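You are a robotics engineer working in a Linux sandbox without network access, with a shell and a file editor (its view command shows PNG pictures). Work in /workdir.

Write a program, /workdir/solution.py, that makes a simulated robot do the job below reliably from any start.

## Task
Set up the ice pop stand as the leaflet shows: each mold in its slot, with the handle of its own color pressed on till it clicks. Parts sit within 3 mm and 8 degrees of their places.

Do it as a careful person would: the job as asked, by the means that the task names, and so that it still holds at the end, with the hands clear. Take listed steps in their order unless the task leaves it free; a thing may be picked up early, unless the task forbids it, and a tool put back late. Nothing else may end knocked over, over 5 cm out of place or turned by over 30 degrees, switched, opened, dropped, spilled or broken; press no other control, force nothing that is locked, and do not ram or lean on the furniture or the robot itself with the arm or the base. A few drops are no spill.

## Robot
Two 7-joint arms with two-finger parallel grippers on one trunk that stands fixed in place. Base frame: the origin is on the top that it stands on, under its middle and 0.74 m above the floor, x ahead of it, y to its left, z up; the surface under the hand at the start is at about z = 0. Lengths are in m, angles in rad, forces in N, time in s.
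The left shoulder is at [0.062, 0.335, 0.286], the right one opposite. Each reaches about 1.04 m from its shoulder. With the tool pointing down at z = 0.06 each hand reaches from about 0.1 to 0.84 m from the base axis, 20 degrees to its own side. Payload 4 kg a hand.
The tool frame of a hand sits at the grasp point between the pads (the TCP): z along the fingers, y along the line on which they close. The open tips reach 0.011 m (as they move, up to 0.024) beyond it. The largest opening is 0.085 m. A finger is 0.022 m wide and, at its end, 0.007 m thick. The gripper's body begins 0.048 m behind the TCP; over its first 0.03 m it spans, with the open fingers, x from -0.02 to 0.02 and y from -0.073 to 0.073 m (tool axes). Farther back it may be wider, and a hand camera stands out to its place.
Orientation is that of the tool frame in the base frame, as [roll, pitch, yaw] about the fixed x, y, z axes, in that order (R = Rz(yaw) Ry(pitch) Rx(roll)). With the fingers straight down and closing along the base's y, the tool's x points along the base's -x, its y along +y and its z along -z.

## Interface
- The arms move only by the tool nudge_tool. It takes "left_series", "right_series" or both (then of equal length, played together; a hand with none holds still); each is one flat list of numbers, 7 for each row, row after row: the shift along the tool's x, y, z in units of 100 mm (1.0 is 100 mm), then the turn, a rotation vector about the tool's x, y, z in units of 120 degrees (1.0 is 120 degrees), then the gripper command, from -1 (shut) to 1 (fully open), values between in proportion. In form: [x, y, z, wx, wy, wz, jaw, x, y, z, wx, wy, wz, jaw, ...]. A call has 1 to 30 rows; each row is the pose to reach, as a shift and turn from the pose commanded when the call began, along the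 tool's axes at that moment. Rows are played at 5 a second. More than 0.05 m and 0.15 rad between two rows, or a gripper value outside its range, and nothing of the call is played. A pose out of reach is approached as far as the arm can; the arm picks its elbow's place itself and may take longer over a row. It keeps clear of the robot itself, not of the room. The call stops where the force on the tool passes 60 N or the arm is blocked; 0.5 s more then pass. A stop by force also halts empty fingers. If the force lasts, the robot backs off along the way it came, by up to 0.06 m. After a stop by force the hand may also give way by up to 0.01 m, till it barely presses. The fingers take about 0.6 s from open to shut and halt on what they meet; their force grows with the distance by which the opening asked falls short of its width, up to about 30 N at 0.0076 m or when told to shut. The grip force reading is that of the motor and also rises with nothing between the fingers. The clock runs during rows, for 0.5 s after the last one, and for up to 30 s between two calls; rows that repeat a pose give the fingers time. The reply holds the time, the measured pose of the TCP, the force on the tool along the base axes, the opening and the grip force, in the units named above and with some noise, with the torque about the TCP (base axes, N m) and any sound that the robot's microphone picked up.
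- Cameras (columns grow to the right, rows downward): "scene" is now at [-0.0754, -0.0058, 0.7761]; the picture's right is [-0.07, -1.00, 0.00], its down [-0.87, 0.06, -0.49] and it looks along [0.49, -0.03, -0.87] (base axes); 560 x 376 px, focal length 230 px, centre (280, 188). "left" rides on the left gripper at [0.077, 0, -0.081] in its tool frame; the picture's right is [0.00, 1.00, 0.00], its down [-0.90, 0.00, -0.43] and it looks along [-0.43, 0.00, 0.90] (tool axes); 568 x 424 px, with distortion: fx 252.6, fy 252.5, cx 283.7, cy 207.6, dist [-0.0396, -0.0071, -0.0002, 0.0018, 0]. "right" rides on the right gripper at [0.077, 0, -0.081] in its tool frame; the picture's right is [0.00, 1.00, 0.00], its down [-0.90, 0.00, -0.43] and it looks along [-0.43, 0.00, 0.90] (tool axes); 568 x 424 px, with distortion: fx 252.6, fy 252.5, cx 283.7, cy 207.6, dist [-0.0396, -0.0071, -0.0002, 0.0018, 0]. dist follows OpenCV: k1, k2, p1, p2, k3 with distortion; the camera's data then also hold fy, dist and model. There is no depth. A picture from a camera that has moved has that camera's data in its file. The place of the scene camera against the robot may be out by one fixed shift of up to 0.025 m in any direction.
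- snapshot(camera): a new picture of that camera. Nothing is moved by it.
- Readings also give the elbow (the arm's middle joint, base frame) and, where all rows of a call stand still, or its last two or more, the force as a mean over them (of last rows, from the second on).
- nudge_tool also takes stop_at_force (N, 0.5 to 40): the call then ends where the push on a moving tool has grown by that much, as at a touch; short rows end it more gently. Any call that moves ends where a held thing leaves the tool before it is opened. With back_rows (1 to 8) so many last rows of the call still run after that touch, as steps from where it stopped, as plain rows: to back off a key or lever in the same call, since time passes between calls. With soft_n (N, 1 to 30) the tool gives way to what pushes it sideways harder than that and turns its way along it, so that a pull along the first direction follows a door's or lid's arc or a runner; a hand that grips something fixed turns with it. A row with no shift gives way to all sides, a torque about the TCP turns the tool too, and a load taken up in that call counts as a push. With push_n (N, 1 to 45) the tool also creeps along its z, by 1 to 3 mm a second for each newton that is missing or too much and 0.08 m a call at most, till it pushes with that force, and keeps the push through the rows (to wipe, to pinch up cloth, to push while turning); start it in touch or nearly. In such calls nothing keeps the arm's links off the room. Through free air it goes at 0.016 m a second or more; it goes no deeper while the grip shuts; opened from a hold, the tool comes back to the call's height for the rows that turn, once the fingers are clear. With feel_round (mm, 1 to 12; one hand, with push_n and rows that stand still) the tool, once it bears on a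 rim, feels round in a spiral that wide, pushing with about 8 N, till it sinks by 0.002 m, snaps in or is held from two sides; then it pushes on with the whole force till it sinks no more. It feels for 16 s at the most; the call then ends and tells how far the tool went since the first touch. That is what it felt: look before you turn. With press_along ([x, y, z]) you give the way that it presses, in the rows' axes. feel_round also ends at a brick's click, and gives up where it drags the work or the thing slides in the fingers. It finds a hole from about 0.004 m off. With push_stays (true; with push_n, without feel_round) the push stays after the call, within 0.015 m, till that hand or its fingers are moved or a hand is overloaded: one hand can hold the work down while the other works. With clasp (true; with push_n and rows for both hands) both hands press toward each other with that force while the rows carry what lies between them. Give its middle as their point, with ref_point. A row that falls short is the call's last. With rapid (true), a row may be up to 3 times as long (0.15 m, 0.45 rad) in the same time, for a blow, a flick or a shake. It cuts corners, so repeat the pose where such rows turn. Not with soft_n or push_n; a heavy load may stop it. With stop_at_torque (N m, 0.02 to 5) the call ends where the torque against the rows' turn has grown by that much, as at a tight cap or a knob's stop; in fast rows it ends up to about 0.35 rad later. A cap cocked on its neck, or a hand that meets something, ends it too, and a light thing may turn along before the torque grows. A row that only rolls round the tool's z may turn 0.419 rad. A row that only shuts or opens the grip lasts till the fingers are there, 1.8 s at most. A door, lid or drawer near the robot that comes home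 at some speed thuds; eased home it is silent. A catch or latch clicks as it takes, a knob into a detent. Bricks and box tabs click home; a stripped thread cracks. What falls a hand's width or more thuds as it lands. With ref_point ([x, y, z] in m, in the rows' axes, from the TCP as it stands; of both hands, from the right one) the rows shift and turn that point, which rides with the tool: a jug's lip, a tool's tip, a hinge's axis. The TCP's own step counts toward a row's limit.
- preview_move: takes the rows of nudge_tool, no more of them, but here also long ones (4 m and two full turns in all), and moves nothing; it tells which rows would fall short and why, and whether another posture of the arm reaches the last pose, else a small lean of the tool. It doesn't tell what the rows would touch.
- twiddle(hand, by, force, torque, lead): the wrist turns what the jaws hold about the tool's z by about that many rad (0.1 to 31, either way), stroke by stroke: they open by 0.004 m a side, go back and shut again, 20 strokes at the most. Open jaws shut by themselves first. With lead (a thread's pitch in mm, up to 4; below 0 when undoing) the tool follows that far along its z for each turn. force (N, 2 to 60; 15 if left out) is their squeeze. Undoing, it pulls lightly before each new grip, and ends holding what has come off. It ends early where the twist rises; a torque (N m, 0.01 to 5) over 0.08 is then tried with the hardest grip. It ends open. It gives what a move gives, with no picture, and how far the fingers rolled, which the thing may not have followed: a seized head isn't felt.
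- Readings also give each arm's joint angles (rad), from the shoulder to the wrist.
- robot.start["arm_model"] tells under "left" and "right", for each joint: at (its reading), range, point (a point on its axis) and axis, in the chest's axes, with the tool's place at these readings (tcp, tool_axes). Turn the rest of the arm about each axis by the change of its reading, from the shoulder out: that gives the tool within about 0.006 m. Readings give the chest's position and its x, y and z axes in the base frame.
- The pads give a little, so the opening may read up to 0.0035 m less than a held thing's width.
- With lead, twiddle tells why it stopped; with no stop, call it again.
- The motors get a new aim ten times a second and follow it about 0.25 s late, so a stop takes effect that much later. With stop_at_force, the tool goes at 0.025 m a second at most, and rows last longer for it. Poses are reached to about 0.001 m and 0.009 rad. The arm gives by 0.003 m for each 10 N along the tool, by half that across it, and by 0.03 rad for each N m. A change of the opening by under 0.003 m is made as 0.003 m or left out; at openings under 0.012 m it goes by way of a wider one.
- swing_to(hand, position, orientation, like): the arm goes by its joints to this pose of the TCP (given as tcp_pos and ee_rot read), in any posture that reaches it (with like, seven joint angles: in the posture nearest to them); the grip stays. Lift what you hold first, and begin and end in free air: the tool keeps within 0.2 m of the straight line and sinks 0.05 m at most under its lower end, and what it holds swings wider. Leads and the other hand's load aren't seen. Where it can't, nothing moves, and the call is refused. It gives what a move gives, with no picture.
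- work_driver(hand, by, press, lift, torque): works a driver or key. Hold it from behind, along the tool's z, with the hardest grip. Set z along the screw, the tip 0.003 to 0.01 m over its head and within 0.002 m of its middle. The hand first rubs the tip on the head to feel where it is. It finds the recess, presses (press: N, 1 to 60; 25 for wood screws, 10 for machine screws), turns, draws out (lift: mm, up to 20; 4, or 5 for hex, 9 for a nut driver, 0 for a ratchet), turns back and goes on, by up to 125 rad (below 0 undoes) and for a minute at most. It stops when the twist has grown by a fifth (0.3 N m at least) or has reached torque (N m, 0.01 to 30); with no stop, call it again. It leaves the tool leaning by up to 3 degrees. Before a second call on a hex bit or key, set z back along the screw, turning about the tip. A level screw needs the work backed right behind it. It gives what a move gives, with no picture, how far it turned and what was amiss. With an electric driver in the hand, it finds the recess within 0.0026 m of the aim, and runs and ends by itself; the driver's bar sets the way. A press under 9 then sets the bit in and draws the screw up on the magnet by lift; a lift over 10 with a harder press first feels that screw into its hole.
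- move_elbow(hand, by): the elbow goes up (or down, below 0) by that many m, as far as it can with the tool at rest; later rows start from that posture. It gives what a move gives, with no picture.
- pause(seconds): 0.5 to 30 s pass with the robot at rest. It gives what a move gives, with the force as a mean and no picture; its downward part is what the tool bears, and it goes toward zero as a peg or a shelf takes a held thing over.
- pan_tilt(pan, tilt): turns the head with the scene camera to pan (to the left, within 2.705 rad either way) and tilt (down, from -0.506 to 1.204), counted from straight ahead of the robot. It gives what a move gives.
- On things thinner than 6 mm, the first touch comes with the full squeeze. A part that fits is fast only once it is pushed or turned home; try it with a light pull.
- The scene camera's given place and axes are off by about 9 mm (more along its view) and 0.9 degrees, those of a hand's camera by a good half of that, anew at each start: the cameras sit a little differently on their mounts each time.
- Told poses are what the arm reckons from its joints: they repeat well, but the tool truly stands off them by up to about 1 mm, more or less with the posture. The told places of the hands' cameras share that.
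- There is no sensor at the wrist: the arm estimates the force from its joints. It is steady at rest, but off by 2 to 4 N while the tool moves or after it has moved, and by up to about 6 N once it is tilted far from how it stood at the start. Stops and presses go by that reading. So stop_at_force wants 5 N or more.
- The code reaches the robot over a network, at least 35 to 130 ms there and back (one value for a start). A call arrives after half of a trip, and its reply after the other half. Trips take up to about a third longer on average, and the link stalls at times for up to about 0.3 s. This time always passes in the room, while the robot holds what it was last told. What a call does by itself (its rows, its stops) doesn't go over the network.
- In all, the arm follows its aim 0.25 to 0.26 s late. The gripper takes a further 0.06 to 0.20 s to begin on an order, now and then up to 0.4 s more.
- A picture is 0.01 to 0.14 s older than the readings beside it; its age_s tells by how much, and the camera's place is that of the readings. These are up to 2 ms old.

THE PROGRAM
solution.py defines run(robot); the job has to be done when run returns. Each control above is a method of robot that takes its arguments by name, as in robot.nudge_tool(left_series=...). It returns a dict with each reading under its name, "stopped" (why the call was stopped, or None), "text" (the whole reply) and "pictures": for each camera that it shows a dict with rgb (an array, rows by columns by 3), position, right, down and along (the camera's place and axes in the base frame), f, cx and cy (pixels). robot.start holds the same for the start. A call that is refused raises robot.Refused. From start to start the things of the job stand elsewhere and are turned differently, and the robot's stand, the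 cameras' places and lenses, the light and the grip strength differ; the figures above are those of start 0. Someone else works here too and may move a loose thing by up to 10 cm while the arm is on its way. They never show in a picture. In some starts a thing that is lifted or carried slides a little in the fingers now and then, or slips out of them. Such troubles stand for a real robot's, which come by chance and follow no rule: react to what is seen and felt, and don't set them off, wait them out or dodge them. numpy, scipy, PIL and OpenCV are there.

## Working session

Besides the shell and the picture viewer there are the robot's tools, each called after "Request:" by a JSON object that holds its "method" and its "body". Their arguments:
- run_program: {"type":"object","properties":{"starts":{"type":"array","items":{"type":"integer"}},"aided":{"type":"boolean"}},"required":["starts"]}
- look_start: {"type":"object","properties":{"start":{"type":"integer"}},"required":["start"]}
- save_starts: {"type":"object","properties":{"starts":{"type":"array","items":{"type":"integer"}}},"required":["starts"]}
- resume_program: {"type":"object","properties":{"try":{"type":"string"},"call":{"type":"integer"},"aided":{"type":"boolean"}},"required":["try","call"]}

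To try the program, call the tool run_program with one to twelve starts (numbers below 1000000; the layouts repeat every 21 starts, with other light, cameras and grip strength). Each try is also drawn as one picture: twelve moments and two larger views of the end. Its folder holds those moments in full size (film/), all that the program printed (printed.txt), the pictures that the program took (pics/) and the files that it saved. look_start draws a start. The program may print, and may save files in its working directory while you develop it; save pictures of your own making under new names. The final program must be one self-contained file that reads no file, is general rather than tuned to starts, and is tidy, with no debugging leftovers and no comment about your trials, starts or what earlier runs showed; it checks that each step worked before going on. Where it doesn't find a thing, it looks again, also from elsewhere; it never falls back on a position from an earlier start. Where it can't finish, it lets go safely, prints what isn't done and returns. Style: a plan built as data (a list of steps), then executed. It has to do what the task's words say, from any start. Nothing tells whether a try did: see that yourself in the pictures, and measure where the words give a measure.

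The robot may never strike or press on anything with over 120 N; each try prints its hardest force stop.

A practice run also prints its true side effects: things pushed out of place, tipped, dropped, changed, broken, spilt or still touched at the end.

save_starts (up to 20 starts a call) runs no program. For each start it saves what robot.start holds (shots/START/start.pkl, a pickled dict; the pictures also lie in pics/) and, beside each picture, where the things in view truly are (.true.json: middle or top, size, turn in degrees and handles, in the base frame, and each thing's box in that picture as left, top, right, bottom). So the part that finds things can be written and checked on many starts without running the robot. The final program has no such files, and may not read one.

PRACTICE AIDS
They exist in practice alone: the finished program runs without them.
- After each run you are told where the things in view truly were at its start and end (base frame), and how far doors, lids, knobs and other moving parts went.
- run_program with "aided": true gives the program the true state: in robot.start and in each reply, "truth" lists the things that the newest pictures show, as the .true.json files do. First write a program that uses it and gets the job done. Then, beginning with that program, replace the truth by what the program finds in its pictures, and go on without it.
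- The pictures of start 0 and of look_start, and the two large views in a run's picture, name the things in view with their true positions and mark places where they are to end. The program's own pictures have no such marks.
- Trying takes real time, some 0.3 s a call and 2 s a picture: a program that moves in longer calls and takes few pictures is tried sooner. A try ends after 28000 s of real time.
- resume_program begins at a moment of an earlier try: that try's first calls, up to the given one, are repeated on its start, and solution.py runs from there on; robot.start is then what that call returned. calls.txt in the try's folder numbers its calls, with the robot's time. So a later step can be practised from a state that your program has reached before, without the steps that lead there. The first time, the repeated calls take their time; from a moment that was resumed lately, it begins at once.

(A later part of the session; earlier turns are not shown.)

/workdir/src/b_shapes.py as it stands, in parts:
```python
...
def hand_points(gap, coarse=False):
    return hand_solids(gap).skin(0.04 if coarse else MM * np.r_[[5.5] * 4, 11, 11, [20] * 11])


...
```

```bash
cd /workdir && cat src/i_parts.py src/j_bench.py src/k_crew.py src/l_planner.py
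```

```text
class Part:
    """One mold or handle: where it is believed to be, and how to see it."""

    # How far a pose may be from its estimate: anywhere, where it was last seen, or between the pads.
    FREE = np.array([0.01, 0.01, 0.01, 0.2, 0.2, 0.2])
    KNOWN = np.array([0.001, 0.001, 0.001, 0.03, 0.03, 0.03])
    HELD = np.array([0.004, 0.001, 0.004, 0.04, 0.12, 0.04])

    def __init__(self, kind, colour):
        self.kind, self.colour, self.name = kind, colour, f"{colour} {kind.name}"
        self.place = self.last_seen = self.holder = self.twin = self.slot = None
        self.installed = False

    @property
    def pose(self):
        return self.place if self.holder is None else self.holder.pose @ self.holder.hold

    def lose(self):
        if self.pose is not None:
            self.last_seen = self.pose[:3, 3] * [1, 1, 0]
        if self.holder is not None:
            self.holder.load = None
        self.place, self.holder, self.installed = None, None, False

    def solids(self):
        return Solids.boxes() if self.pose is None else self.kind.solids.at(self.pose)

    def contour(self, view, T):
        """Points of the part that lie on its outline in the view, their pixels and outward normals."""
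        rings = []
        for hull in self.kind.hulls:
            uv = view.project(hull, T)
            order = cv2.convexHull(uv.astype(np.float32), returnPoints=False)[:, 0]
            if len(order) < 3 or np.abs(uv).max() >= 1000:
                return np.zeros((0, 3)), np.zeros((0, 2)), np.zeros((0, 2))
            order = np.r_[order, order[0]]
            sides = np.diff(uv[order], axis=0)
            rings.append((hull[order], uv[order[:-1]], unit(sides)[:, ::-1] * [1, -1], np.linalg.norm(sides, axis=1)))
        outline = []
        for k, (corners, _, normals, lengths) in enumerate(rings):
            run = np.r_[0, np.cumsum(lengths)]
            at = np.arange(1, run[-1], max(2.5, run[-1] / 120))
            points = np.stack([np.interp(at, run, c) for c in corners.T], 1)
            uv, normals = view.project(points, T), normals[np.searchsorted(run, at) - 1]
            clear = np.ones(len(at), bool)
            for _, starts, outward, _ in rings[:k] + rings[k + 1:]:
                for probe in (uv, uv + 3 * normals):
                    clear &= (probe @ outward.T - (starts * outward).sum(1)).max(1) > 0
            outline.append((points[clear], uv[clear], normals[clear]))
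        return (np.vstack(column) for column in zip(*outline))

    def edges(self, view, T, reach, blockers):
        """Where the part's colour ends near each visible point of its outline."""
        points, uv, normals = self.contour(view, T)
        P = carry(T, points)
        depth = np.linalg.norm(P - view.eye, axis=1, keepdims=True)
        shown = view.shows(P, blockers) & view.shows(view.eye + depth * view.rays(uv - 2 * normals), blockers)
        shown &= ~self.twin.solids().hide(view.eye, view.eye + view.rays(uv + 3 * normals), MM)
        points, uv, normals = points[shown], uv[shown], normals[shown]
        offsets = np.arange(-reach - 3.5, reach + 3.6, 0.5)
        paint, rgb = (view.scan(image, uv, normals, offsets) for image in (view.paint[self.colour], view.rgb))
        offsets, rows = offsets[3:-3], np.arange(len(uv))
        slope = rgb[:, 2:-4] - rgb[:, 4:-2]
        fall = paint[:, :-6] - paint[:, 6:]
        best = (fall + np.minimum(np.linalg.norm(slope, axis=2), 0.2) - 0.3 * np.abs(offsets) / reach).argmax(1)
        contrast = np.maximum((slope * unit(rgb[rows, best + 1] - rgb[rows, best + 6])[:, None]).sum(2), 0)
        offset = offsets[best]
        for _ in range(2):
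            weight = contrast ** 2 * np.exp(-(offsets - offset[:, None]) ** 2 / 2.5) + 1e-12
            offset = weight @ offsets / weight.sum(1)
        return Marks(view, points, normals, uv + offset[:, None] * normals, fall[rows, best] > 0.3)

    def fit(self, start, views, blockers, spread=FREE, reaches=(8, 5, 3, 2), holder=None):
        return Fit(start, views, partial(self.edges, blockers=blockers), spread, reaches, holder)

    def traces(self, views):
        """Masks of the part's colour, and a function that tells how far poses stick out of them."""
        masks, fields = [], []
        for view in views:
            mask = view.paint[self.colour] > 0.5
            spots = np.argwhere(mask)
            twin = self.twin.solids().hide(view.eye, view.eye + view.rays(spots[:, ::-1]), MM)
            mask[tuple(spots[twin].T)] = False
            unknown = view.veil | (np.max(list(view.paint.values()), 0) > 0.5)
            mask = cv2.morphologyEx((mask & ~view.veil).astype(np.uint8), cv2.MORPH_OPEN, np.ones((2, 2)))
            mask = cv2.morphologyEx(mask, cv2.MORPH_CLOSE, np.ones((3, 3)))
            field = 1 - 1 / (1 + cv2.distanceTransform(1 - mask, cv2.DIST_L2, 3) / 4)
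            field[unknown] = np.minimum(field[unknown], 0.5)
            field[[0, -1]] = field[:, [0, -1]] = 0.5
            masks.append(mask)
            fields.append(field)

        def misfit(T, points=self.kind.cloud):
            return np.mean([view.pick(field, view.project(points, T)).mean(-1) for view, field in zip(views, fields)], 0)

        return masks, misfit

    def search(self, views, blockers, allowed):
        """The best fit anywhere in the views where `allowed(points)` holds; None if nothing has its colour."""
        masks, misfit = self.traces(views)
        spots = []
        for view, mask in zip(views, masks):
            _, _, stats, middles = cv2.connectedComponentsWithStats(mask)
            rays = view.rays(middles[1:][stats[1:, cv2.CC_STAT_AREA] > 60])
            rays = rays[rays[:, 2] < -0.15]
            spots += [view.eye + rays * (height - view.eye[2]) / rays[:, 2:] for height in np.arange(0.015, 0.13, 0.012)]
        spots = np.vstack(spots)
        spots = spots[allowed(spots)]
        spots = spots[np.argsort(misfit(shift(spots), 0.006 * grid([-1, 1], [-1, 1], [-1, 1])))]
        fits = []
        while len(spots) and len(fits) < 12 and not any(fit.support > 0.75 for fit in fits):
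            fits += [self.fit(T, views, blockers) for T in self.guesses(spots[0], misfit)]
            spots = spots[np.linalg.norm(spots - spots[0], axis=1) > 0.04]
        return max(fits, key=lambda fit: fit.merit, default=None)

    def fit_held(self, views, blockers):
        """The part's pose in the hand, sought more widely if it is not where it was."""
        arm = self.holder
        fits = [self.fit(arm.hold, views, blockers, self.HELD, holder=arm)]
        if fits[0].support < 0.7:
            x, z, angle = grid([-0.012, 0, 0.012], [-0.012, 0, 0.012], np.arange(-45, 46, 15)).T
            pads = shift(0.012 * Z)
            holds = np.concatenate([shift(np.c_[x, 0 * x, z]) @ pads @ spin(Y, angle) @ inv(pads) @ arm.hold,
                                    inv(self.kind.grasps[np.abs(self.kind.widths - arm.gap - 0.002) < 0.004])])
            misfit = self.traces(views[-1:])[1](views[-1].tools[arm.name] @ holds)
            fits += [self.fit(T, views, blockers, self.HELD, (14, 10, 6, 3, 2), arm) for T in holds[np.argsort(misfit)[:10]]]
        return max(fits, key=lambda fit: fit.merit * (1.1 if fit is fits[0] else 1))

    def guesses(self, spot, misfit):
        """Three unlike poses near the spot that keep the part inside its colour, by a random search."""
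        random = np.random.default_rng(0)
        yaw, tilt, roll = grid(np.arange(0, 360, 20), [0, 0, 75, 90, 108, 180], [0, 0, 90]).T
        poses = nudged(shift(spot) @ spin(Z, yaw) @ spin(X, tilt) @ spin(Z, roll), random.normal(size=(len(yaw), 6)) * 0.005)
        for size, count in ((1, 160), (1, 80), (0.8, 50), (0.6, 30), (0.5, 20), (0.4, 14), (0.3, 10), (0.2, 10), (0.15, 3)):
            steps = random.normal(size=(max(500 // len(poses), 3), len(poses), 6)) * size * [.012, .012, .012, .15, .15, .2]
            steps[0] = 0
            tries = nudged(poses, steps)
            tries[..., 2, 3] -= np.minimum(carry(tries, self.kind.cloud)[..., 2].min(-1), 0)
            costs = misfit(tries)
            poses, costs = tries[costs.argmin(0), np.arange(len(poses))], costs.min(0)
            poses = poses[np.argsort(costs)]
            alike = (poses[:, :3, 2] @ poses[:, :3, 2].T > 0.95) & (np.abs(poses[:, :3, 0] @ poses[:, :3, 0].T) > 0.93)
            poses = poses[np.argsort(np.tril(alike, -1).sum(1) > (2 if count > 20 else 0), kind="stable")[:count]]
        return poses
# ---------------------------------------------------------------- what is known of the work place

class Bench:
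    """The poses of everything on the table, and the obstacles that follow from them."""

    OVERHEAD = 0.11

    def __init__(self):
        self.table = self.stand = self.leaflet = None
        self.trays = []
        self.parts = [Part(kind, colour) for kind in (MOLD, HANDLE) for colour in COLOURS]
        for part, twin in zip(self.parts, self.parts[6:] + self.parts[:6]):
            part.twin = twin

    def walls(self):
        """The trunk, the head, the leaflet and the room: nothing goes high up, or past the table's back or right edge."""
        x, y = self.table[:2, 3] / MM
        head = np.array([-0.05, 0, 0.78])
        unread = Solids.boxes((x + 140, x + 370, y - 290, y + 290, 0, 150), (x + 200, x + 310, y - 290, y + 290, 0, 275))
        return Solids.join([TRUNK, Solids.rod(head, head, 0.11), unread if self.leaflet is None else Leaflet.BODY.at(self.leaflet),
                            Solids.boxes((-900, 1200, -1200, 1200, 840, 1000), (x + 385, 1200, -1200, 1200, -100, 1000),
                                         (-900, 1200, y - 575, -1200, -100, 1000))])

    def airspace(self):
        """The obstacles for travelling, which happens above everything that may stand on the table."""
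        layer = Solids.boxes((-100, 800, -900, 900, -100, self.OVERHEAD / MM))
        return Solids.join([self.walls(), layer] + [part.solids() for part in self.parts if part.holder is None])

    def ground(self):
        return Solids.join([Solids.boxes((-100, 800, -900, 900, -100, 0))] + [tray[:1] for tray in self.trays])

    def fixtures(self):
        return Solids.join([Stand.BODY.at(self.stand)] + [tray[1:] for tray in self.trays])

    def things(self, *without):
        return Solids.join([self.fixtures()] + [part.solids() for part in self.parts if part not in without])

    def on_table(self, P):
        x, y, _ = carry(inv(self.table), P).T
        return (np.abs(x) < 0.57) & (np.abs(y) < 0.4) & (self.walls().distance(P) > 0.004)

    def move_stand(self, T):
        for part in self.parts:
            if part.installed:
                part.place = T @ inv(self.stand) @ part.place
        self.stand = T

    def seat(self, part, like=None):
        """Where the part belongs; of its two ways round, the one nearer to the pose `like`."""
        T = self.stand @ shift(Stand.SLOTS[part.slot] + (Stand.FLOOR + MOLD.length / 2) * Z)
        if part.kind is HANDLE:
            T = (part.twin.pose if part.twin.installed else T) @ shift(0.037 * Z)
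        return T @ FLIP if like is not None and T[:3, 0] @ like[:3, 0] < 0 else T
# ---------------------------------------------------------------- moving and looking

class Crew:
    """The two arms and the cameras: moves that keep clear of everything, and looks at a spot."""

    def __init__(self, robot, bench):
        self.link, self.bench = Link(robot), bench
        self.left, self.right = self.arms = [Arm(name, self.link) for name in ("left", "right")]
        self.left.other, self.right.other = self.right, self.left
        self.head = Camera("scene")

    def snapshot(self, camera):
        picture = self.link.call("snapshot", camera=camera.name)["pictures"][camera.name]
        robot = Solids.join([TRUNK] * (camera is not self.head) + [arm.solids() for arm in self.arms])
        return View(picture, camera, robot, {arm.name: arm.pose for arm in self.arms})

    def standing(self, arm):
        """What of the other arm cannot be moved out of this arm's way."""
        other = arm.other
        stump = Solids.rod(other.chain.shoulder, other.chain.shoulder + 0.15 * Z, 0.055)
        return other.column + stump if other.load is None else other.solids()

    def move(self, arm, goal, later=(), keep_free=Solids.boxes(), world=None):
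        """Swings to a posture, once the idle arm is clear of the way there and of the later postures."""
        world = self.bench.airspace() if world is None else world
        other = arm.other
        if other.load is None:
            knots = [arm.q] + arm.route(goal, world + self.standing(arm))
            way = [q for a, b in zip(knots, knots[1:]) for q in np.linspace(a, b, int(arm.travel(b, a) / 0.2) + 2)[1:]]
            sweep = Solids.join([arm.solids(q) for q in [*way, *later]] + [keep_free])
            if other.room(other.q[None], sweep, other.cargo())[0] < 0.029:
                self.make_way(other, sweep)
        arm.go(goal, world + other.solids())

    def make_way(self, arm, sweep):
        """Takes an idle arm to a resting place outside the swept space."""
        side = np.sign(arm.chain.shoulder[1])
        x, y, z, yaw = grid([0.1, 0.22, 0.34, 0.46], [0.2, 0.32, 0.42, 0.52, 0.62], [0.3, 0.4], np.arange(0, 360, 45)).T
        poses = shift(np.c_[x, side * y, z]) @ spin(Z, yaw) @ DOWN
        world = self.bench.airspace() + arm.other.solids()
        costs = 2 * np.abs(y - 0.45) + 2 * np.abs(x - 0.25)
        for space in (world + sweep, world):
            for _, q in islice(arm.choices(poses, costs, space, 0.029), 3):
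                with suppress(Trouble):
                    return arm.go(q, world)

    def look(self, arm, target, distance, unlike=(), size=0.05, twist=0.0):
        """A view of the target from a direction (and with `twist`, a roll) unlike those of the given views."""
        tilt, around, roll = grid([4, 16, 28, 40, 52], np.arange(0, 360, 30), np.arange(0, 360, 30)).T
        aim = shift(target) @ spin(Z, around) @ spin(Y, tilt) @ spin(Z, roll - around) @ DOWN
        eyes = aim @ shift(-distance * Z) @ spin(X, -8)
        poses = eyes @ inv(arm.mount)
        costs = (tilt / 50) ** 2 + 0.8 * (1 + poses[:, 2, 2])
        for view in unlike:
            angle = np.degrees(np.arccos(np.clip(-aim[:, :3, 2] @ unit(view.eye - target), -1, 1)))
            rolled = np.degrees(np.arccos(np.clip(eyes[:, :3, 0] @ view.pose[:3, 0], -1, 1)))
            costs += 4 * np.maximum(1 - angle / 32, 0) + twist * np.maximum(1 - rolled / 65, 0)
        blockers = self.bench.walls() + self.standing(arm) + arm.column
        cloud = target + size * grid([-1, 0, 1], [-1, 0, 1], [0])
        costs += np.repeat([3 * blockers.hide(eye, cloud).mean() for eye in eyes[::12, :3, 3]], 12)
        for k, q in islice(arm.choices(poses, costs, self.bench.airspace() + self.standing(arm)), 4):
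            with suppress(Trouble):
                self.move(arm, q, keep_free=Solids.rod(eyes[k, :3, 3], target, size))
                return self.snapshot(arm.camera)
        raise Trouble(f"the {arm.name} hand cannot look at {target.round(2)}")

    def looks(self, arm, target, distance, count, unlike=(), **options):
        views = []
        for _ in range(count):
            views.append(self.look(arm, target, distance, [*unlike, *views], **options))
        return views
# ---------------------------------------------------------------- choosing grasps

SIDE_ROOM = 0.005


def hand_room(poses, widths, obstacles, backs=(0, 0.012, 0.03, 0.055, 0.085)):
    """How far the hand, opened for these widths, stays from the obstacles on its way along z to each pose."""
    room = np.zeros(len(poses))
    for width in np.unique(widths):
        gap = width + 2 * SIDE_ROOM
        points = hand_points(gap)
        steps = np.r_[finger_tip(width) - finger_tip(gap), -np.array(backs[1:])]
        points = np.vstack([points[points[:, 2] > -0.13 + 0.9 * min(-step, 0.08)] + step * Z for step in steps])
        room[widths == width] = obstacles.distance(carry(poses[widths == width], points), 0.008).min(1)
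    return room


def squeeze_cost(room):
    """A cost that rises as the free room shrinks."""
    return np.interp(room, [-0.004, 0, 0.002, 0.005], [30, 10, 2.5, 0])


class Planner:
    """Chooses how to pick a part up, how to pass it to the other hand, and how to bring it to its seat."""

    def __init__(self, crew):
        self.crew, self.bench = crew, crew.bench

    def world(self, arm):
        return self.bench.walls() + self.crew.standing(arm)

    def rise(self, points):
        """How far the points must go up to be above everything on the table."""
        return np.maximum(self.bench.OVERHEAD + 0.025 - points[..., 2].min(-1), 0.03)

    def grasp_costs(self, part, keep):
        """Tool poses for the part's grasps `keep` and their costs, infinite where the hand does not fit."""
        kind, bench = part.kind, self.bench
        poses, widths = part.pose @ kind.grasps[keep], kind.widths[keep]
        costs = kind.costs[keep] + 4 * (1 + poses[:, 2, 2]) + np.where(kind.final[keep], kind.leans[keep] / 30, 4)
        costs[hand_room(poses, widths, bench.ground(), [0]) < 1.8 * MM] = np.inf
        costs[hand_room(poses, widths, part.solids(), [0, 0.02]) < 2.5 * MM] = np.inf
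        open_ = np.isfinite(costs)
        room = hand_room(poses[open_], widths[open_], bench.things(part))
        costs[open_] += np.where(room > -2 * MM, squeeze_cost(room), np.inf)
        return poses, costs

    def lift(self, part, tool):
        """The shift that takes the part up and out from among its neighbours, and its cost."""
        lean, around = np.r_[[[0, 0]], grid([20, 40], np.arange(0, 360, 45))].T
        ways = (spin(Z, around) @ spin(Y, lean))[:, :3, 2]
        points = np.vstack([carry(part.pose, part.kind.skin), carry(tool, hand_solids(0.02)[:4].skin(0.01))])
        things = self.bench.things(part)
        at_rest = np.minimum(things.distance(points, 0.005), 0.003)
        swept = points + (ways[:, None] * np.arange(0.006, 0.09, 0.006)[:, None])[:, :, None]
        costs = lean / 20 + np.maximum(at_rest - things.distance(swept, 0.005), 0).max((1, 2)) / MM * 1.5
        best = costs.argmin()
        return ways[best] * self.rise(points) / ways[best, 2], costs[best]

    def way_in(self, arm, part, hold):
        """Postures from above the stand down to the part's seat, for the part held so; None if there are none."""
        seat = self.bench.seat(part)
        poses = np.array([seat, seat @ FLIP]) @ inv(hold)
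        poses = poses[(poses[:, 2, 2] < -0.68)]
        rise = np.tile(self.rise(carry(seat, part.kind.skin)) * Z, (2, 1))
        return next((path for _, path in arm.ways(poses, np.zeros(2), rise, self.world(arm))), None)

    def picks(self, part, arms):
        """Ways to pick the part up, cheapest first: (cost, arm, grasp, postures on the way down)."""
        kind = part.kind
        keep = np.flatnonzero((part.pose @ kind.grasps)[:, 2, 2] < -0.64)
        poses, costs = self.grasp_costs(part, keep)
        keep, poses, costs = (a[np.isfinite(costs)] for a in (keep, poses, costs))
        tips = poses[:, :3, 3] + 0.024 * poses[:, :3, 2]
        backs = poses[:, :3, 2] / poses[:, 2:3, 2] * self.rise(tips[:, None])[:, None]
        options = []
        for arm in arms:
            found = 0
            for k, path in arm.ways(poses, costs, backs, self.world(arm)):
                lift, cost = self.lift(part, poses[k])
                out, good = arm.line(shift(lift) @ poses[k], path[-1])
                if not good or arm.room(out, self.world(arm), arm.cargo()).min() < 0.005:
                    continue
                cost += costs[k] + arm.strain(path[-1]) + 0.5 * arm.travel(path[0])
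                if kind.final[keep[k]] and self.way_in(arm, part, inv(kind.grasps[keep[k]])) is None:
                    cost += 20
                options.append((cost, arm, keep[k], np.vstack([path, out])))
                found += 1
                if found == 6:
                    break
        return sorted(options, key=lambda option: option[0])

    def meeting(self, giver):
        """Where the other hand takes the giver's part: its grasp, the giver's posture and the taker's way in."""
        part, taker = giver.load, giver.other
        kind = part.kind
        keep = np.flatnonzero(kind.final)
        rivals = hand_solids(giver.gap + 2 * SIDE_ROOM) + hand_solids(giver.gap)
        room = hand_room(giver.hold @ kind.grasps[keep], kind.widths[keep], rivals)
        costs = kind.costs[keep] + kind.leans[keep] / 10 + squeeze_cost(room - 0.003)
        usable = [k for k in keep[np.argsort(costs)][np.sort(costs) < 12]]
        usable = list(islice((k for k in usable if self.way_in(taker, part, inv(kind.grasps[k])) is not None), 2))
        random = np.random.default_rng(0)
        world = self.bench.airspace()
        for k in usable:
            to_taker = giver.hold @ kind.grasps[k]
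            places = random.uniform([0.2, -0.35, 0.18], [0.45, 0.35, 0.34], (6000, 3))
            gives = frame(Rotation.random(6000, random_state=random).as_matrix(), places)
            takes = gives @ to_taker
            inward = np.sign(giver.chain.shoulder[1]) * (takes[:, 1, 2] - gives[:, 1, 2])
            fair = (gives[:, 2, 2] < 0.1) & (takes[:, 2, 2] < 0.1) & (inward > 0.5)
            gives, takes = gives[fair], takes[fair]
            (i, q), (j, p) = giver.chain.postures(gives), taker.chain.postures(takes)
            best = np.full(len(takes), np.inf)
            np.minimum.at(best, j, taker.strain(p) + 0.5 * taker.travel(p))
            for n, goal in islice(giver.choices(gives, best + 12 * gives[:, 2, 3], world + taker.column), 25):
                out, good = giver.line(gives[n] @ shift(-0.07 * Z), goal)
                if not good or giver.room(out, world + taker.column, hand_points(giver.gap, coarse=True)).min() < 0.01:
                    continue
                body = giver.solids(goal)[10:] + giver.solids(out[-1])[10:]
                for _, path in taker.ways(takes[n:n + 1], np.zeros(1), -0.07 * takes[n:n + 1, :3, 2], world + body):
                    return k, goal, path
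        raise Trouble(f"no way to pass the {part.name} to the other hand")
```

```bash
cd /workdir && cat src/m_job.py; cat mkdev.sh build.sh devtail.py dev.py; cat t9.py; cat data.py
```

```text
# ---------------------------------------------------------------- the job

TOUCH = 8.0
BACK, FRONT = (2, 1, 0), (5, 4, 3)


def note(*a):
    pass


class Job:
    def __init__(self, robot):
        self.bench = Bench()
        self.crew = Crew(robot, self.bench)
        self.planner = Planner(self.crew)
        self.head_error = np.eye(4)

    # ---- getting to know the place

    def find_table(self):
        view = self.crew.snapshot(self.crew.head)
        stand, sure = Stand.match(view, (0.33, 0), (0.16, 0.32))
        table, also = match_table(view)
        if sure < 0.7 or also < 0.3:
            self.crew.link.call("pan_tilt", pan=0.0, tilt=1.1)
            raise Trouble("the stand or the table is not in the picture")
        self.bench.stand, self.bench.table, self.first_guess = stand, table, stand
        self.crew.head.white = Stand.white([view], stand)

    def calibrate(self, name):
        arm, bench = getattr(self.crew, name), self.bench
        middle = bench.stand[:3, 3] + Stand.TOP * Z
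        views = self.crew.looks(arm, middle, 0.22, 3, size=0.08, twist=-3)
        views += self.crew.looks(arm, middle, 0.22, 2, views, size=0.08, twist=3)
        stand, agreement = Stand.calibrate(views, middle[:2])
        note("calibrated", name, difference(np.eye(4), arm.camera.fix) * [1e3, 1e3, 1e3, 57, 57, 57], place_of(stand) * [1e3, 1e3, 1], agreement)
        if agreement.min() < 0.55:
            raise Trouble("the views of the stand do not agree")
        if bench.stand is self.first_guess:
            self.head_error = shift(stand[:3, 3] - bench.stand[:3, 3])
            bench.table = self.head_error @ bench.table
        bench.stand = stand

    def read_leaflet(self):
        crew, bench = self.crew, self.bench
        sight = Solids.join(Solids.rod(np.array([0, 0, 0.75]), bench.table[:3, 3] + [0.2, y, 0.06], 0.05)
                            for y in (-0.25, -0.15, -0.05))
        for arm in crew.arms:
            if arm.room(arm.q[None], sight, arm.cargo())[0] < 0:
                crew.make_way(arm, sight)
        pose, colours, sure = Leaflet.read(crew.snapshot(crew.head))
        note("leaflet", place_of(pose), colours, sure)
        if sure < 0.25:
            raise Trouble("the leaflet cannot be read")
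        bench.leaflet = self.head_error @ pose
        for part in bench.parts:
            part.slot = colours.index(part.colour)

    def survey(self):
        bench = self.bench
        trays = []
        for arm, side in zip(self.crew.arms[::-1], (-1, 1)):
            middle = bench.table[:3, 3] + [-0.02, side * 0.29, 0.03]
            views = self.crew.looks(arm, middle, 0.3, 3, size=0.1)
            tray, sure = match_tray(views, middle[:2])
            note("tray", place_of(tray), sure)
            if sure < 0.3:
                raise Trouble("a tray is not to be seen")
            trays.append(tray)
            bench.trays = [tray_solids(True).at(T) for T in trays]
            self.recognise(views)
        self.find_lost()
        handles = np.mean([part.pose[:3, 3] for part in bench.parts if part.kind is HANDLE and part.pose is not None], 0)
        nearest = min(trays, key=lambda T: np.linalg.norm(T[:3, 3] - handles))
        bench.trays = [tray_solids(T is nearest).at(T) for T in trays]

    def recognise(self, views):
        """Searches the views for the parts whose place is unknown; returns spots that deserve a closer look."""
        hints = []
        for part in self.bench.parts:
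            if part.pose is None:
                fit = part.search(views, self.bench.things(part), self.bench.on_table)
                if fit is None or not self.bench.on_table(fit.pose[None, :3, 3])[0]:
                    continue
                note("search", part.name, fit.pose[:3, 3] * 1000, fit.pose[:3, 2], round(fit.support, 2), fit.hits)
                if fit.support > 0.6 and (fit.hits >= 20).sum() >= 2:
                    part.place = fit.pose
                elif fit.support > 0.3:
                    hints.append((part, fit.pose[:3, 3] * [1, 1, 0]))
        for part, spot in hints:
            part.last_seen = spot

    def find_lost(self):
        """Looks for lost parts: where they were last glimpsed, then all over the table."""
        bench = self.bench
        spots = list(carry(bench.table, grid([-0.42, -0.21, 0, 0.21, 0.42], [-0.2, 0.08], [0]))) + list(
            carry(bench.table, grid([-0.38, 0.38], [0.26], [0])))
        for _ in range(20):
            lost = [part for part in bench.parts if part.pose is None]
            if not lost or not spots:
                return
            hinted = [part for part in lost if part.last_seen is not None]
            if hinted:
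                spot = hinted[0].last_seen
                hinted[0].last_seen = None
            else:
                spot = spots.pop(0)
            spots.sort(key=lambda other: np.linalg.norm(other - spot))
            arm = min(self.crew.arms, key=lambda a: np.linalg.norm(a.chain.shoulder - spot) + (a.load is not None))
            with suppress(Trouble):
                self.recognise(self.crew.looks(arm, spot + 0.03 * Z, 0.26, 3, size=0.07))

    # ---- keeping track

    def check_around(self, views, spot):
        """Brings the loose parts near the spot up to date; raises if one has gone."""
        gone = []
        for part in self.bench.parts:
            if part.holder is None and part.pose is not None and not part.installed and apart(part.pose, spot)[0] < 0.2:
                fit = part.fit(part.pose, views, self.bench.things(part), Part.KNOWN)
                note("  around", part.name, difference(part.pose, fit.pose) * [1e3, 1e3, 1e3, 57, 57, 57], round(fit.support, 2), fit.sought)
                if fit.support > 0.55:
                    part.place = fit.pose
                elif fit.sought[-1] > 25 and fit.hits[-1] < 0.3 * fit.sought[-1]:
                    part.lose()
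                    gone.append(part.name)
        if gone:
            raise Trouble(f"moved: {', '.join(gone)}")

    def check_hold(self, arm, views):
        """Measures how the part lies in the hand; raises if it is no longer there."""
        part = arm.load
        fit = part.fit_held(views, self.bench.things(part)) if arm.gap > 0.4 * MM else None
        if fit is not None:
            note("  hold", part.name, difference(arm.hold, fit.pose) * [1e3, 1e3, 1e3, 57, 57, 57], round(fit.support, 2), fit.sought, round(arm.gap * 1000, 1))
        if fit is not None and fit.support > 0.4:
            arm.hold = fit.pose
        elif arm.gap < 0.003:
            part.lose()
            raise Trouble(f"the {part.name} is not in the hand")

    def check_stand(self, view):
        """Measures where the stand is; raises if it has been moved."""
        bench = self.bench
        edges = partial(Stand.edges, blockers=Solids.join(part.solids() for part in bench.parts))
        fit = Fit(bench.stand, [view], edges, Stand.FLAT / 10, (6, 3, 2))
        note("  stand", difference(bench.stand, fit.pose) * [1e3, 1e3, 1e3, 57, 57, 57], round(fit.support, 2), fit.sought)
        if fit.support > 0.5:
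            return bench.move_stand(fit.pose)
        fit = Fit(Stand.match(view, bench.stand[:2, 3], (0.13, 0.13))[0], [view], edges, Stand.FLAT, (12, 8, 5, 3, 2))
        if fit.support > 0.5:
            bench.move_stand(fit.pose)
        raise Trouble("the stand is not where it was")

    # ---- handling

    def back_out(self):
        """Takes the hands back up the way they came."""
        for arm in self.crew.arms:
            while arm.way_back:
                arm.slide(arm.way_back.pop())

    def pick(self, part):
        crew, kind = self.crew, part.kind
        options = self.planner.picks(part, crew.arms)
        if not options:
            raise Trouble(f"the {part.name} cannot be gripped")
        cost, arm, grasp, path = options[0]
        note("pick", part.name, arm.name, round(cost, 1), "width", kind.widths[grasp], "at", kind.grasps[grasp][:3, 3] * 1000, "tool z", (part.pose @ kind.grasps[grasp])[:3, 2])
        arm.set_gap(kind.widths[grasp] + 2 * SIDE_ROOM)
        crew.move(arm, path[0], path[::2])
        views = [crew.snapshot(arm.camera)]
        self.check_around(views, part.pose)
        arm.way_back = [arm.pose]
        if arm.slide(part.pose @ kind.grasps[grasp] @ shift(-0.04 * Z)):
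            raise Trouble("the hand met something")
        arm.way_back.append(arm.pose)
        views.append(crew.snapshot(arm.camera))
        self.check_around(views, part.pose)
        target = part.pose @ kind.grasps[grasp]
        floor = hand_room(target[None], kind.widths[[grasp]], self.bench.ground(), [0])[0]
        target = shift(max(1.5 * MM - floor, 0) * Z) @ target
        arm.slide(target @ shift(-0.036 * Z))
        arm.slide(target, 0.005, stop_at_force=TOUCH)
        note("  down", crew.link.stopped, difference(target, arm.pose) * [1e3, 1e3, 1e3, 57, 57, 57])
        if apart(arm.pose, target)[0] > 0.004:
            raise Trouble("the fingers met something")
        lift = self.planner.lift(part, arm.pose)[0]
        arm.set_gap(0)
        note("  shut", round(arm.gap * 1000, 1), arm.read("grasp_force"))
        if not -0.005 < arm.gap - kind.widths[grasp] < 0.003:
            arm.set_gap(kind.widths[grasp] + 2 * SIDE_ROOM)
            part.lose()
            raise Trouble(f"the fingers missed the {part.name}")
        arm.take(part, inv(arm.pose) @ part.pose)
        arm.way_back = [shift(lift) @ arm.pose]
        arm.slide(shift(0.04 * unit(lift)) @ arm.pose, 0.008)
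        self.back_out()
        self.check_hold(arm, [crew.snapshot(arm.camera)])

    def hand_over(self, giver):
        crew, part, taker = self.crew, giver.load, giver.other
        grasp, goal, path = self.planner.meeting(giver)
        width = part.kind.widths[grasp]
        note("hand over at", giver.chain.forward(goal)[2][:3, 3], giver.chain.forward(goal)[2][:3, 2], taker.chain.forward(path[-1])[2][:3, 2], part.kind.leans[grasp], width)
        crew.move(giver, goal)
        taker.set_gap(width + 3 * SIDE_ROOM)
        crew.move(taker, path[0], world=self.bench.airspace() + part.solids())
        taker.way_back = [taker.pose]
        self.check_hold(giver, [crew.snapshot(giver.camera), crew.snapshot(taker.camera)])
        taker.slide(part.pose @ part.kind.grasps[grasp] @ shift(-0.045 * Z))
        self.check_hold(giver, [crew.snapshot(giver.camera), crew.snapshot(taker.camera)])
        target = part.pose @ part.kind.grasps[grasp]
        taker.slide(target @ shift(-0.042 * Z))
        taker.slide(target, 0.005, stop_at_force=TOUCH)
        note("  in", crew.link.stopped, difference(target, taker.pose) * [1e3, 1e3, 1e3, 57, 57, 57])
        if apart(taker.pose, target)[0] > 0.004:
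            raise Trouble("the taking hand met something")
        taker.set_gap(0)
        note("  shut", round(taker.gap * 1000, 1), taker.read("ft_force"), giver.read("ft_force"))
        if not -0.005 < taker.gap - width < 0.003:
            taker.set_gap(width + 3 * SIDE_ROOM)
            raise Trouble(f"the other hand missed the {part.name}")
        taker.take(part, inv(taker.pose) @ part.pose)
        taker.way_back = []
        giver.set_gap(giver.gap + 0.003 + 2 * SIDE_ROOM)
        giver.slide(giver.pose @ shift(-0.07 * Z))
        self.check_hold(taker, [crew.snapshot(giver.camera), crew.snapshot(taker.camera)])

    def put_in(self, arm, path):
        crew, bench, part = self.crew, self.bench, arm.load

        def aim(height):
            return shift(height * Z) @ bench.seat(part, part.pose) @ inv(arm.hold)

        def look():
            view = crew.snapshot(arm.camera)
            self.check_hold(arm, [view])
            self.check_stand(view)

        crew.move(arm, path[0], path[::2])
        look()
        top = arm.pose
        arm.way_back = [top]
        for height in part.kind.pauses:
            if arm.slide(aim(height), 0.012, **({"stop_at_force": TOUCH} if height < 0.05 else {})):
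                raise Trouble(f"the {part.name} met something")
            look()
            arm.slide(aim(height))
        arm.slide(aim(-0.004), 0.005, stop_at_force=TOUCH)
        note("  seat", crew.link.stopped, difference(bench.seat(part, part.pose), part.pose) * [1e3, 1e3, 1e3, 57, 57, 57], arm.read("ft_force"), crew.link.text[:150].split("\n")[0], [k for k in crew.link.reading if 'sound' in k])
        if part.kind is HANDLE:
            for force in (15, 25, 35):
                arm.slide(shift(-0.015 * Z) @ arm.pose, 0.002, stop_at_force=force)
                note("  press", force, crew.link.stopped, difference(bench.seat(part, part.pose), part.pose) * [1e3, 1e3, 1e3, 57, 57, 57], arm.read("ft_force"), crew.link.text[:150].split("\n")[0])
                if "click" in crew.link.text:
                    break
        arm.release(arm.gap + 0.002 + 2 * SIDE_ROOM)
        arm.way_back.append(arm.pose @ shift(-0.04 * Z))
        self.back_out()
        view = crew.snapshot(arm.camera)
        fit = part.fit(part.pose, [view], bench.things(part), Part.KNOWN)
        note("  after", difference(bench.seat(part, fit.pose), fit.pose) * [1e3, 1e3, 1e3, 57, 57, 57], round(fit.support, 2), fit.sought)
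        part.place, part.installed = bench.seat(part), True

    def install(self, part):
        self.find_lost()
        if part.pose is None:
            raise Trouble(f"the {part.name} is nowhere to be seen")
        if part.holder is None:
            self.pick(part)
        path = self.planner.way_in(part.holder, part, part.holder.hold)
        if path is None:
            self.hand_over(part.holder)
            path = self.planner.way_in(part.holder, part, part.holder.hold)
        if path is None:
            raise Trouble(f"the {part.name} cannot be brought to its place")
        self.put_in(part.holder, path)

    def fill(self, kind, slots):
        for slot in slots:
            part = next(p for p in self.bench.parts if p.kind is kind and p.slot == slot)
            if not part.installed:
                self.install(part)


PLAN = [
    ("find the table and the stand", Job.find_table, ()),
    ("calibrate the left hand's camera", Job.calibrate, ("left",)),
    ("calibrate the right hand's camera", Job.calibrate, ("right",)),
    ("read the leaflet", Job.read_leaflet, ()),
    ("find the trays and the parts", Job.survey, ()),
    ("put the back row's molds in", Job.fill, (MOLD, BACK)),
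    ("put the front row's molds in", Job.fill, (MOLD, FRONT)),
    ("press the back row's handles on", Job.fill, (HANDLE, BACK)),
    ("press the front row's handles on", Job.fill, (HANDLE, FRONT)),
]


def run(robot):
    job = Job(robot)
    for title, action, arguments in PLAN:
        for attempt in range(5):
            try:
                action(job, *arguments)
                break
            except Trouble as trouble:
                print(f"{title}: {trouble}")
                job.back_out()
        else:
            print("not done:", title)
            return
#!/bin/sh
# development solution: core + logging
cd /workdir; ./build.sh; cat core.py devtail.py > solution.py
#!/bin/sh
cd /workdir
python3 - <<'PY'
import glob
parts=[open(f).read().strip('\n') for f in sorted(glob.glob('src/*.py'))]
open('core.py','w').write('\n\n\n'.join(parts)+'\n')
PY


import sys, time, traceback; sys.path.insert(0, '/workdir')
from dev import Logged
np.set_printoptions(precision=1, suppress=True, linewidth=200)
_run = run
def run(robot):
    global note, print
    robot = Logged(robot); log = open('notes.txt', 'w'); say = __builtins__['print'] if isinstance(__builtins__, dict) else __builtins__.print
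    def note(*a):
        say(f'[{robot.n} {time.process_time():.0f}]', *a, file=log, flush=True)
    def print(*a):
        note('!!', *a); say(*a)
    try: _run(robot)
    except Exception: note(traceback.format_exc()); raise
"""Development wrapper: logs every call and reply."""
import pickle, time, sys, traceback
class Logged:
    def __init__(s, robot, path='calls.pkl'):
        s.robot=robot; s.Refused=robot.Refused; s.f=open(path,'wb'); s.n=0
        s.start=s._keep('start',{},robot.start)
    def _keep(s,name,args,r):
        pickle.dump((name,args,r,time.time()),s.f); s.f.flush()
        if isinstance(r,dict):
            s.truth=r.get('truth'); r={k:v for k,v in r.items() if k!='truth'}
        return r
    def __getattr__(s,name):
        def call(**a):
            try: r=getattr(s.robot,name)(**a)
            except s.Refused as e:
                s._keep(name,a,str(e)); raise
            s.n+=1
            return s._keep(name,a,r)
        return call
def load(path):
    out=[]
    with open(path,'rb') as f:
        while True:
            try: out.append(pickle.load(f))
            except (EOFError,pickle.UnpicklingError): return out
# offline planner check on all layouts from the true poses
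from core import *
import pickle,json,time,sys,glob
np.set_printoptions(precision=2,suppress=True,linewidth=170)
for k in [int(a) for a in sys.argv[1:]] or range(21):
    s=pickle.load(open(f'shots/{k}/start.pkl','rb')); things=[]
    for f in glob.glob(f'shots/{k}/pics/*.true.json')+glob.glob(f'shots/{k+21}/pics/*.true.json'): things+=json.load(open(f))['things']
    class R: start=s
    job=Job(R); b=job.bench; seen=[]; n={'mold':0,'handle':0}
    TR=pickle.load(open('truths.pkl','rb')); tr=[v for r,v in TR.items() if int(r.split('start')[1])==k]
    for t in things:
        if any(np.allclose(t['centre'],c,atol=.005) for c in seen): continue
        seen.append(t['centre']); P=placed((*t['centre'][:2],t['yaw']+90))
        if t['name']=='ice pop stand': b.stand=P; b.table=P@shift((0,0.02,0))
        if t['name']=='leaflet': b.leaflet=P
        if t['name']=='parts tray': b.trays.append(tray_solids(t['size'][2]>.02).at(P))
    for p in b.parts:
        p.slot=COLOURS.index(p.colour)
        for nme,c,T in tr[0]:
            if nme==p.kind.name and c==p.colour: p.place=T
    out=[]; t0=time.time()
    for kind,row in((MOLD,BACK),(MOLD,FRONT),(HANDLE,BACK),(HANDLE,FRONT)):
        for slot in row:
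            p=next(p for p in b.parts if p.kind is kind and p.slot==slot)
            if p.pose is not None:
                o=job.planner.picks(p,job.crew.arms)
                if not o: out.append(p.colour[0]+':NONE')
                else:
                    c,arm,g,path=o[0]; txt=f"{p.colour[0]}:{arm.name[0]}{c:.0f}w{kind.widths[g]*1000:.0f}t{np.degrees(np.arccos(-(p.pose@kind.grasps[g])[2,2])):.0f}"
                    arm.take(p,inv(kind.grasps[g])); job.crew.link.reading[arm.name+'_finger_gap']=kind.widths[g]; job.crew.link.reading[arm.other.name+'_finger_gap']=0.025
                    if not kind.final[g]:
                        try: kk,goal,path=job.planner.meeting(arm); txt+=f'H{kind.leans[kk]:.0f}'
                        except Trouble as e: txt+='NOMEET'
                    arm.load=None; p.holder=None; out.append(txt)
            p.place=b.seat(p); p.installed=True
    print(k,*out,round(time.time()-t0))
from core import *
import pickle,glob,re
from sheet import sheet
np.set_printoptions(precision=2,suppress=True,linewidth=170)
RUNS=sorted(glob.glob('runs/00[89]_start*'),key=lambda s:int(s.split('start')[1]))
def get(run):
    d=pickle.load(open(run+'/data.pkl','rb'))
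    for _,v in d['views']:
        v.u8=v.rgb; v.rgb=v.rgb/np.float32(255); v.pale=cv2.GaussianBlur(v.rgb.min(2),(0,0),0.6)
    return d
COL=['red','orange','yellow','green','blue','purple']
def silhouette(v,kind,T):
    m=np.zeros(v.rgb.shape[:2],np.uint8)
    for h in kind.hulls:
        uv=v.project(h,T)
        if (uv<-900).any() or np.abs(uv).max()>3000: return m*0
        cv2.fillConvexPoly(m,(cv2.convexHull(uv.astype(np.float32))*16).astype(np.int32),1,shift=4)
    return m
def truths(run,d):
    """list of (kind, colour, pose) with yaw ambiguity resolved"""
    import os
    k=int(run.split('start')[1]); things=[]
    import json
    for kk in (k%21,k%21+21):
        for f in glob.glob(f'shots/{kk}/pics/*.true.json'): things+=json.load(open(f))['things']
    things=list(d['truth'])+things+{5:[dict(name='ice pop mold',centre=[.113,.421,.041],yaw=-6,tilt=0)],10:[dict(name='ice pop handle',centre=[.182,-.488,.019],yaw=-77,tilt=108)]}.get(k,[]); out=[]
    V=[v for t,v in d['views'] if t in('survey','near')]
    for t in things:
        if t['name'] not in('ice pop mold','ice pop handle') or any(np.linalg.norm(np.array(t['centre'])-o[2][:3,3])<0.02 for o in out): continue
        kind=MOLD if 'mold' in t['name'] else HANDLE; best=None
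        for fl in (0,180):
            T=shift(t['centre'])@spin(Z,t['yaw']+fl)@spin(X,t['tilt'])
            px=np.vstack([v.rgb[silhouette(v,kind,T)>0] for v in V if v.shows(T[None,:3,3])[0]]+[np.zeros((0,3))])
            if len(px)==0: continue
            h,sa,_=cv2.cvtColor(px.astype(np.float32)[None],cv2.COLOR_RGB2HSV)[0].T
            e=((np.abs(np.degrees(wrap(np.radians(h[:,None]-np.array([3,21,49,110,215,290])))))<[9,6,9,30,25,35])&(sa[:,None]>[.5,.7,.5,.3,.3,.3])).mean(0)
            if best is None or e.max()>best[0]: best=(e.max(),T,e.argmax())
        if best is None: continue
        out.append((kind,COL[best[2]],best[1]))
    return out
def zoom(v,part,T,s=4,size=380,marks=None,B=None):
    c=v.project(np.zeros((1,3)),T)[0]; M=np.array([[s,0,size/2-s*c[0]],[0,s,size/2-s*c[1]]])
    im=cv2.warpAffine((v.rgb*255).astype(np.uint8),M,(size,size),flags=cv2.INTER_CUBIC)
    P,uv,n=part.contour(v,T)
    for q in uv@M[:,:2].T+M[:,2]: cv2.circle(im,tuple(np.round(q).astype(int).tolist()),1,(0,255,255),-1)
    if marks is not None:
        for q in marks.pixels@M[:,:2].T+M[:,2]: cv2.circle(im,tuple(np.round(q).astype(int).tolist()),1,(0,0,0),-1)
    return im
def fixtures(k,d):
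    import json
    things=json.load(open(f'shots/{k}/pics/000_scene.true.json'))['things']; B=Stand.BODY.at(d['stand'])
    for t in things:
        if t['name']=='parts tray': B=B+tray_solids(t['size'][2]>.02).at(placed((*t['centre'][:2],t['yaw']+90)))
    return B
```

```bash
cd /workdir && sed -i 's/\[20\] \* 11/[20] * 9/' src/b_shapes.py && ./build.sh && nproc && for k in 1 2 3 4 5 6 7 8 9 10 11 12 13 14; do (OMP_NUM_THREADS=1 OPENBLAS_NUM_THREADS=1 timeout 500 python3 t9.py $k 2>&1 | tail -3) & done; wait
```

```text
2
/workdir/t9.py:29: RuntimeWarning: invalid value encountered in arccos
  c,arm,g,path=o[0]; txt=f"{p.colour[0]}:{arm.name[0]}{c:.0f}w{kind.widths[g]*1000:.0f}t{np.degrees(np.arccos(-(p.pose@kind.grasps[g])[2,2])):.0f}"
12 y:r1w26t0 o:r1w26t0 r:l1w26t0 p:r1w26t0 b:r1w26tnan g:r1w26t0 y:r6w54t15NOMEET o:r6w54t39NOMEET r:r6w54t5H0 p:r6w12t11H0 b:l5w12t6H0 g:r4w54t0H0 100
/workdir/t9.py:29: RuntimeWarning: invalid value encountered in arccos
  c,arm,g,path=o[0]; txt=f"{p.colour[0]}:{arm.name[0]}{c:.0f}w{kind.widths[g]*1000:.0f}t{np.degrees(np.arccos(-(p.pose@kind.grasps[g])[2,2])):.0f}"
9 y:l1w26t0 o:r1w26t0 r:l1w26t0 p:l1w26t0 b:r1w26tnan g:r1w26t0 y:r23w54t27NOMEET o:r7w54t4H0 r:r7w54t0H0 p:l1w11t0 b:r6w12t12H0 g:r6w12t3H0 106
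/workdir/t9.py:29: RuntimeWarning: invalid value encountered in arccos
  c,arm,g,path=o[0]; txt=f"{p.colour[0]}:{arm.name[0]}{c:.0f}w{kind.widths[g]*1000:.0f}t{np.degrees(np.arccos(-(p.pose@kind.grasps[g])[2,2])):.0f}"
1 y:l1w26t0 o:l1w26t0 r:l0w26t0 p:l1w26t0 g:r1w26t12 y:l6w54tnanH0 o:l6w12t0H0 r:r0w11t0 p:l5w54t0H0 b:r5w12t0H0 g:r5w12tnanH0 112
6 y:l1w26t0 o:r1w26t0 r:l1w26t0 p:l1w26t0 b:l2w26t12 g:r1w26t0 y:r16w54t9H0 o:r5w54t0H0 r:l12w54t39NOMEET p:r6w12t24H0 b:r5w12t0H0 g:r5w12t0H0 114
/workdir/t9.py:29: RuntimeWarning: invalid value encountered in arccos
  c,arm,g,path=o[0]; txt=f"{p.colour[0]}:{arm.name[0]}{c:.0f}w{kind.widths[g]*1000:.0f}t{np.degrees(np.arccos(-(p.pose@kind.grasps[g])[2,2])):.0f}"
10 y:l0w26t0 o:r1w26t0 r:r1w26t0 p:l0w26t0 b:r1w26t0 g:r2w46t12 y:l6w12t12H0 o:r6w12t36H0 r:r1w11t0 p:r5w54t3NOMEET b:l6w12t5H0 g:r5w54tnanH0 114
5 y:r1w26t0 o:l4w46t36 r:l0w26t0 p:r1w26t12 b:r1w26t12 g:r2w26t36 y:l5w54t12H0 o:l5w54t11H0 r:l14w54t24H0 p:l5w54t12H0 b:r0w11t0 g:r6w12t4H0 115
14 y:r1w26t0 o:r1w26t0 r:l1w26t0 p:r0w26t0 b:r2w26t24 g:r1w26t0 y:r5w54t0H0 o:l6w54t28NOMEET r:r6w54t0H0 p:r6w12t18H12 b:l6w54t0H0 g:r5w12t0H0 116
/workdir/t9.py:29: RuntimeWarning: invalid value encountered in arccos
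  c,arm,g,path=o[0]; txt=f"{p.colour[0]}:{arm.name[0]}{c:.0f}w{kind.widths[g]*1000:.0f}t{np.degrees(np.arccos(-(p.pose@kind.grasps[g])[2,2])):.0f}"
4 y:l1w26t0 o:r1w26t0 r:l1w26t0 p:l1w26t0 b:r1w26t0 g:r1w26tnan y:r5w12t12H0 o:r1w11t0 r:l6w54t2H24 p:l6w12t12H0 b:r5w54t12H0 g:r5w12t6H0 117
/workdir/t9.py:29: RuntimeWarning: invalid value encountered in arccos
  c,arm,g,path=o[0]; txt=f"{p.colour[0]}:{arm.name[0]}{c:.0f}w{kind.widths[g]*1000:.0f}t{np.degrees(np.arccos(-(p.pose@kind.grasps[g])[2,2])):.0f}"
11 y:l2w46t0 o:l1w26t12 r:l1w26t0 p:l1w26t0 b:r1w26t0 g:l1w26t0 y:l5w54t7H0 o:r6w12tnanH0 r:r7w54t0H0 p:l5w54t12H0 b:r5w12tnanH0 g:r5w54t12H0 121
/workdir/t9.py:29: RuntimeWarning: invalid value encountered in arccos
  c,arm,g,path=o[0]; txt=f"{p.colour[0]}:{arm.name[0]}{c:.0f}w{kind.widths[g]*1000:.0f}t{np.degrees(np.arccos(-(p.pose@kind.grasps[g])[2,2])):.0f}"
3 y:r1w26t0 o:l4w26t36 r:l0w26t0 p:l1w26t0 b:r1w26t12 g:l1w26t12 y:l6w12t3H0 o:l6w12t12H0 r:r0w11t0 p:l5w12t12H0 b:r6w54tnanH0 g:l6w12t7H0 121
13 y:l0w26t0 o:r2w26t12 r:l1w26t0 p:l1w26t0 b:r2w26t0 g:r1w26t0 y:r6w12t18H0 o:NONE r:r1w11t0 p:l5w12t15H0 b:l6w54t6H0 g:r5w12t0H0 123
7 y:l1w26t0 o:r2w26t24 r:l1w26t0 p:l1w26t0 b:r1w26t12 g:r1w26t0 y:l5w54t0H0 o:r6w54t27NOMEET r:r6w12t3H0 p:r1w11t0 b:r6w54t5H0 g:r5w12t8H0 122
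2 y:l0w26t0 o:r2w26t24 r:l0w26t0 p:l0w26t0 b:r1w26t12 g:r2w26t12 y:r7w12t25H0 o:NONE r:r1w11t0 p:l5w12t12H0 b:r1w11t0 g:l6w54t29H0 123
/workdir/t9.py:29: RuntimeWarning: invalid value encountered in arccos
  c,arm,g,path=o[0]; txt=f"{p.colour[0]}:{arm.name[0]}{c:.0f}w{kind.widths[g]*1000:.0f}t{np.degrees(np.arccos(-(p.pose@kind.grasps[g])[2,2])):.0f}"
8 y:l1w26t0 o:l3w26t24 r:l1w26t0 p:l1w26t0 b:l3w26t24 g:r3w46t12 y:r6w12t0H0 o:l1w11t12 r:l6w54tnanH12 p:r16w54t27NOMEET b:l5w12tnanH0 g:r6w12t1H0 126
```

View /workdir/start0/pics/000_scene.png

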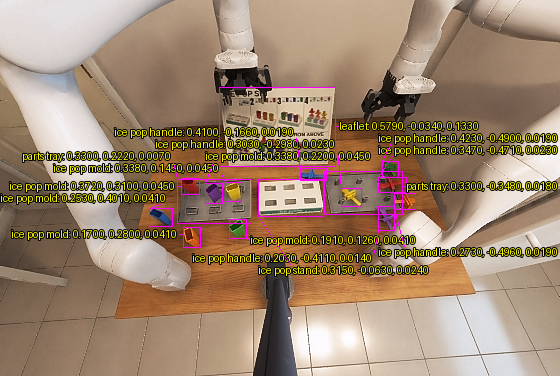

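```bash
cd /workdir && ./mkdev.sh && python3 -c "import solution"
```

```text
(no output)
```

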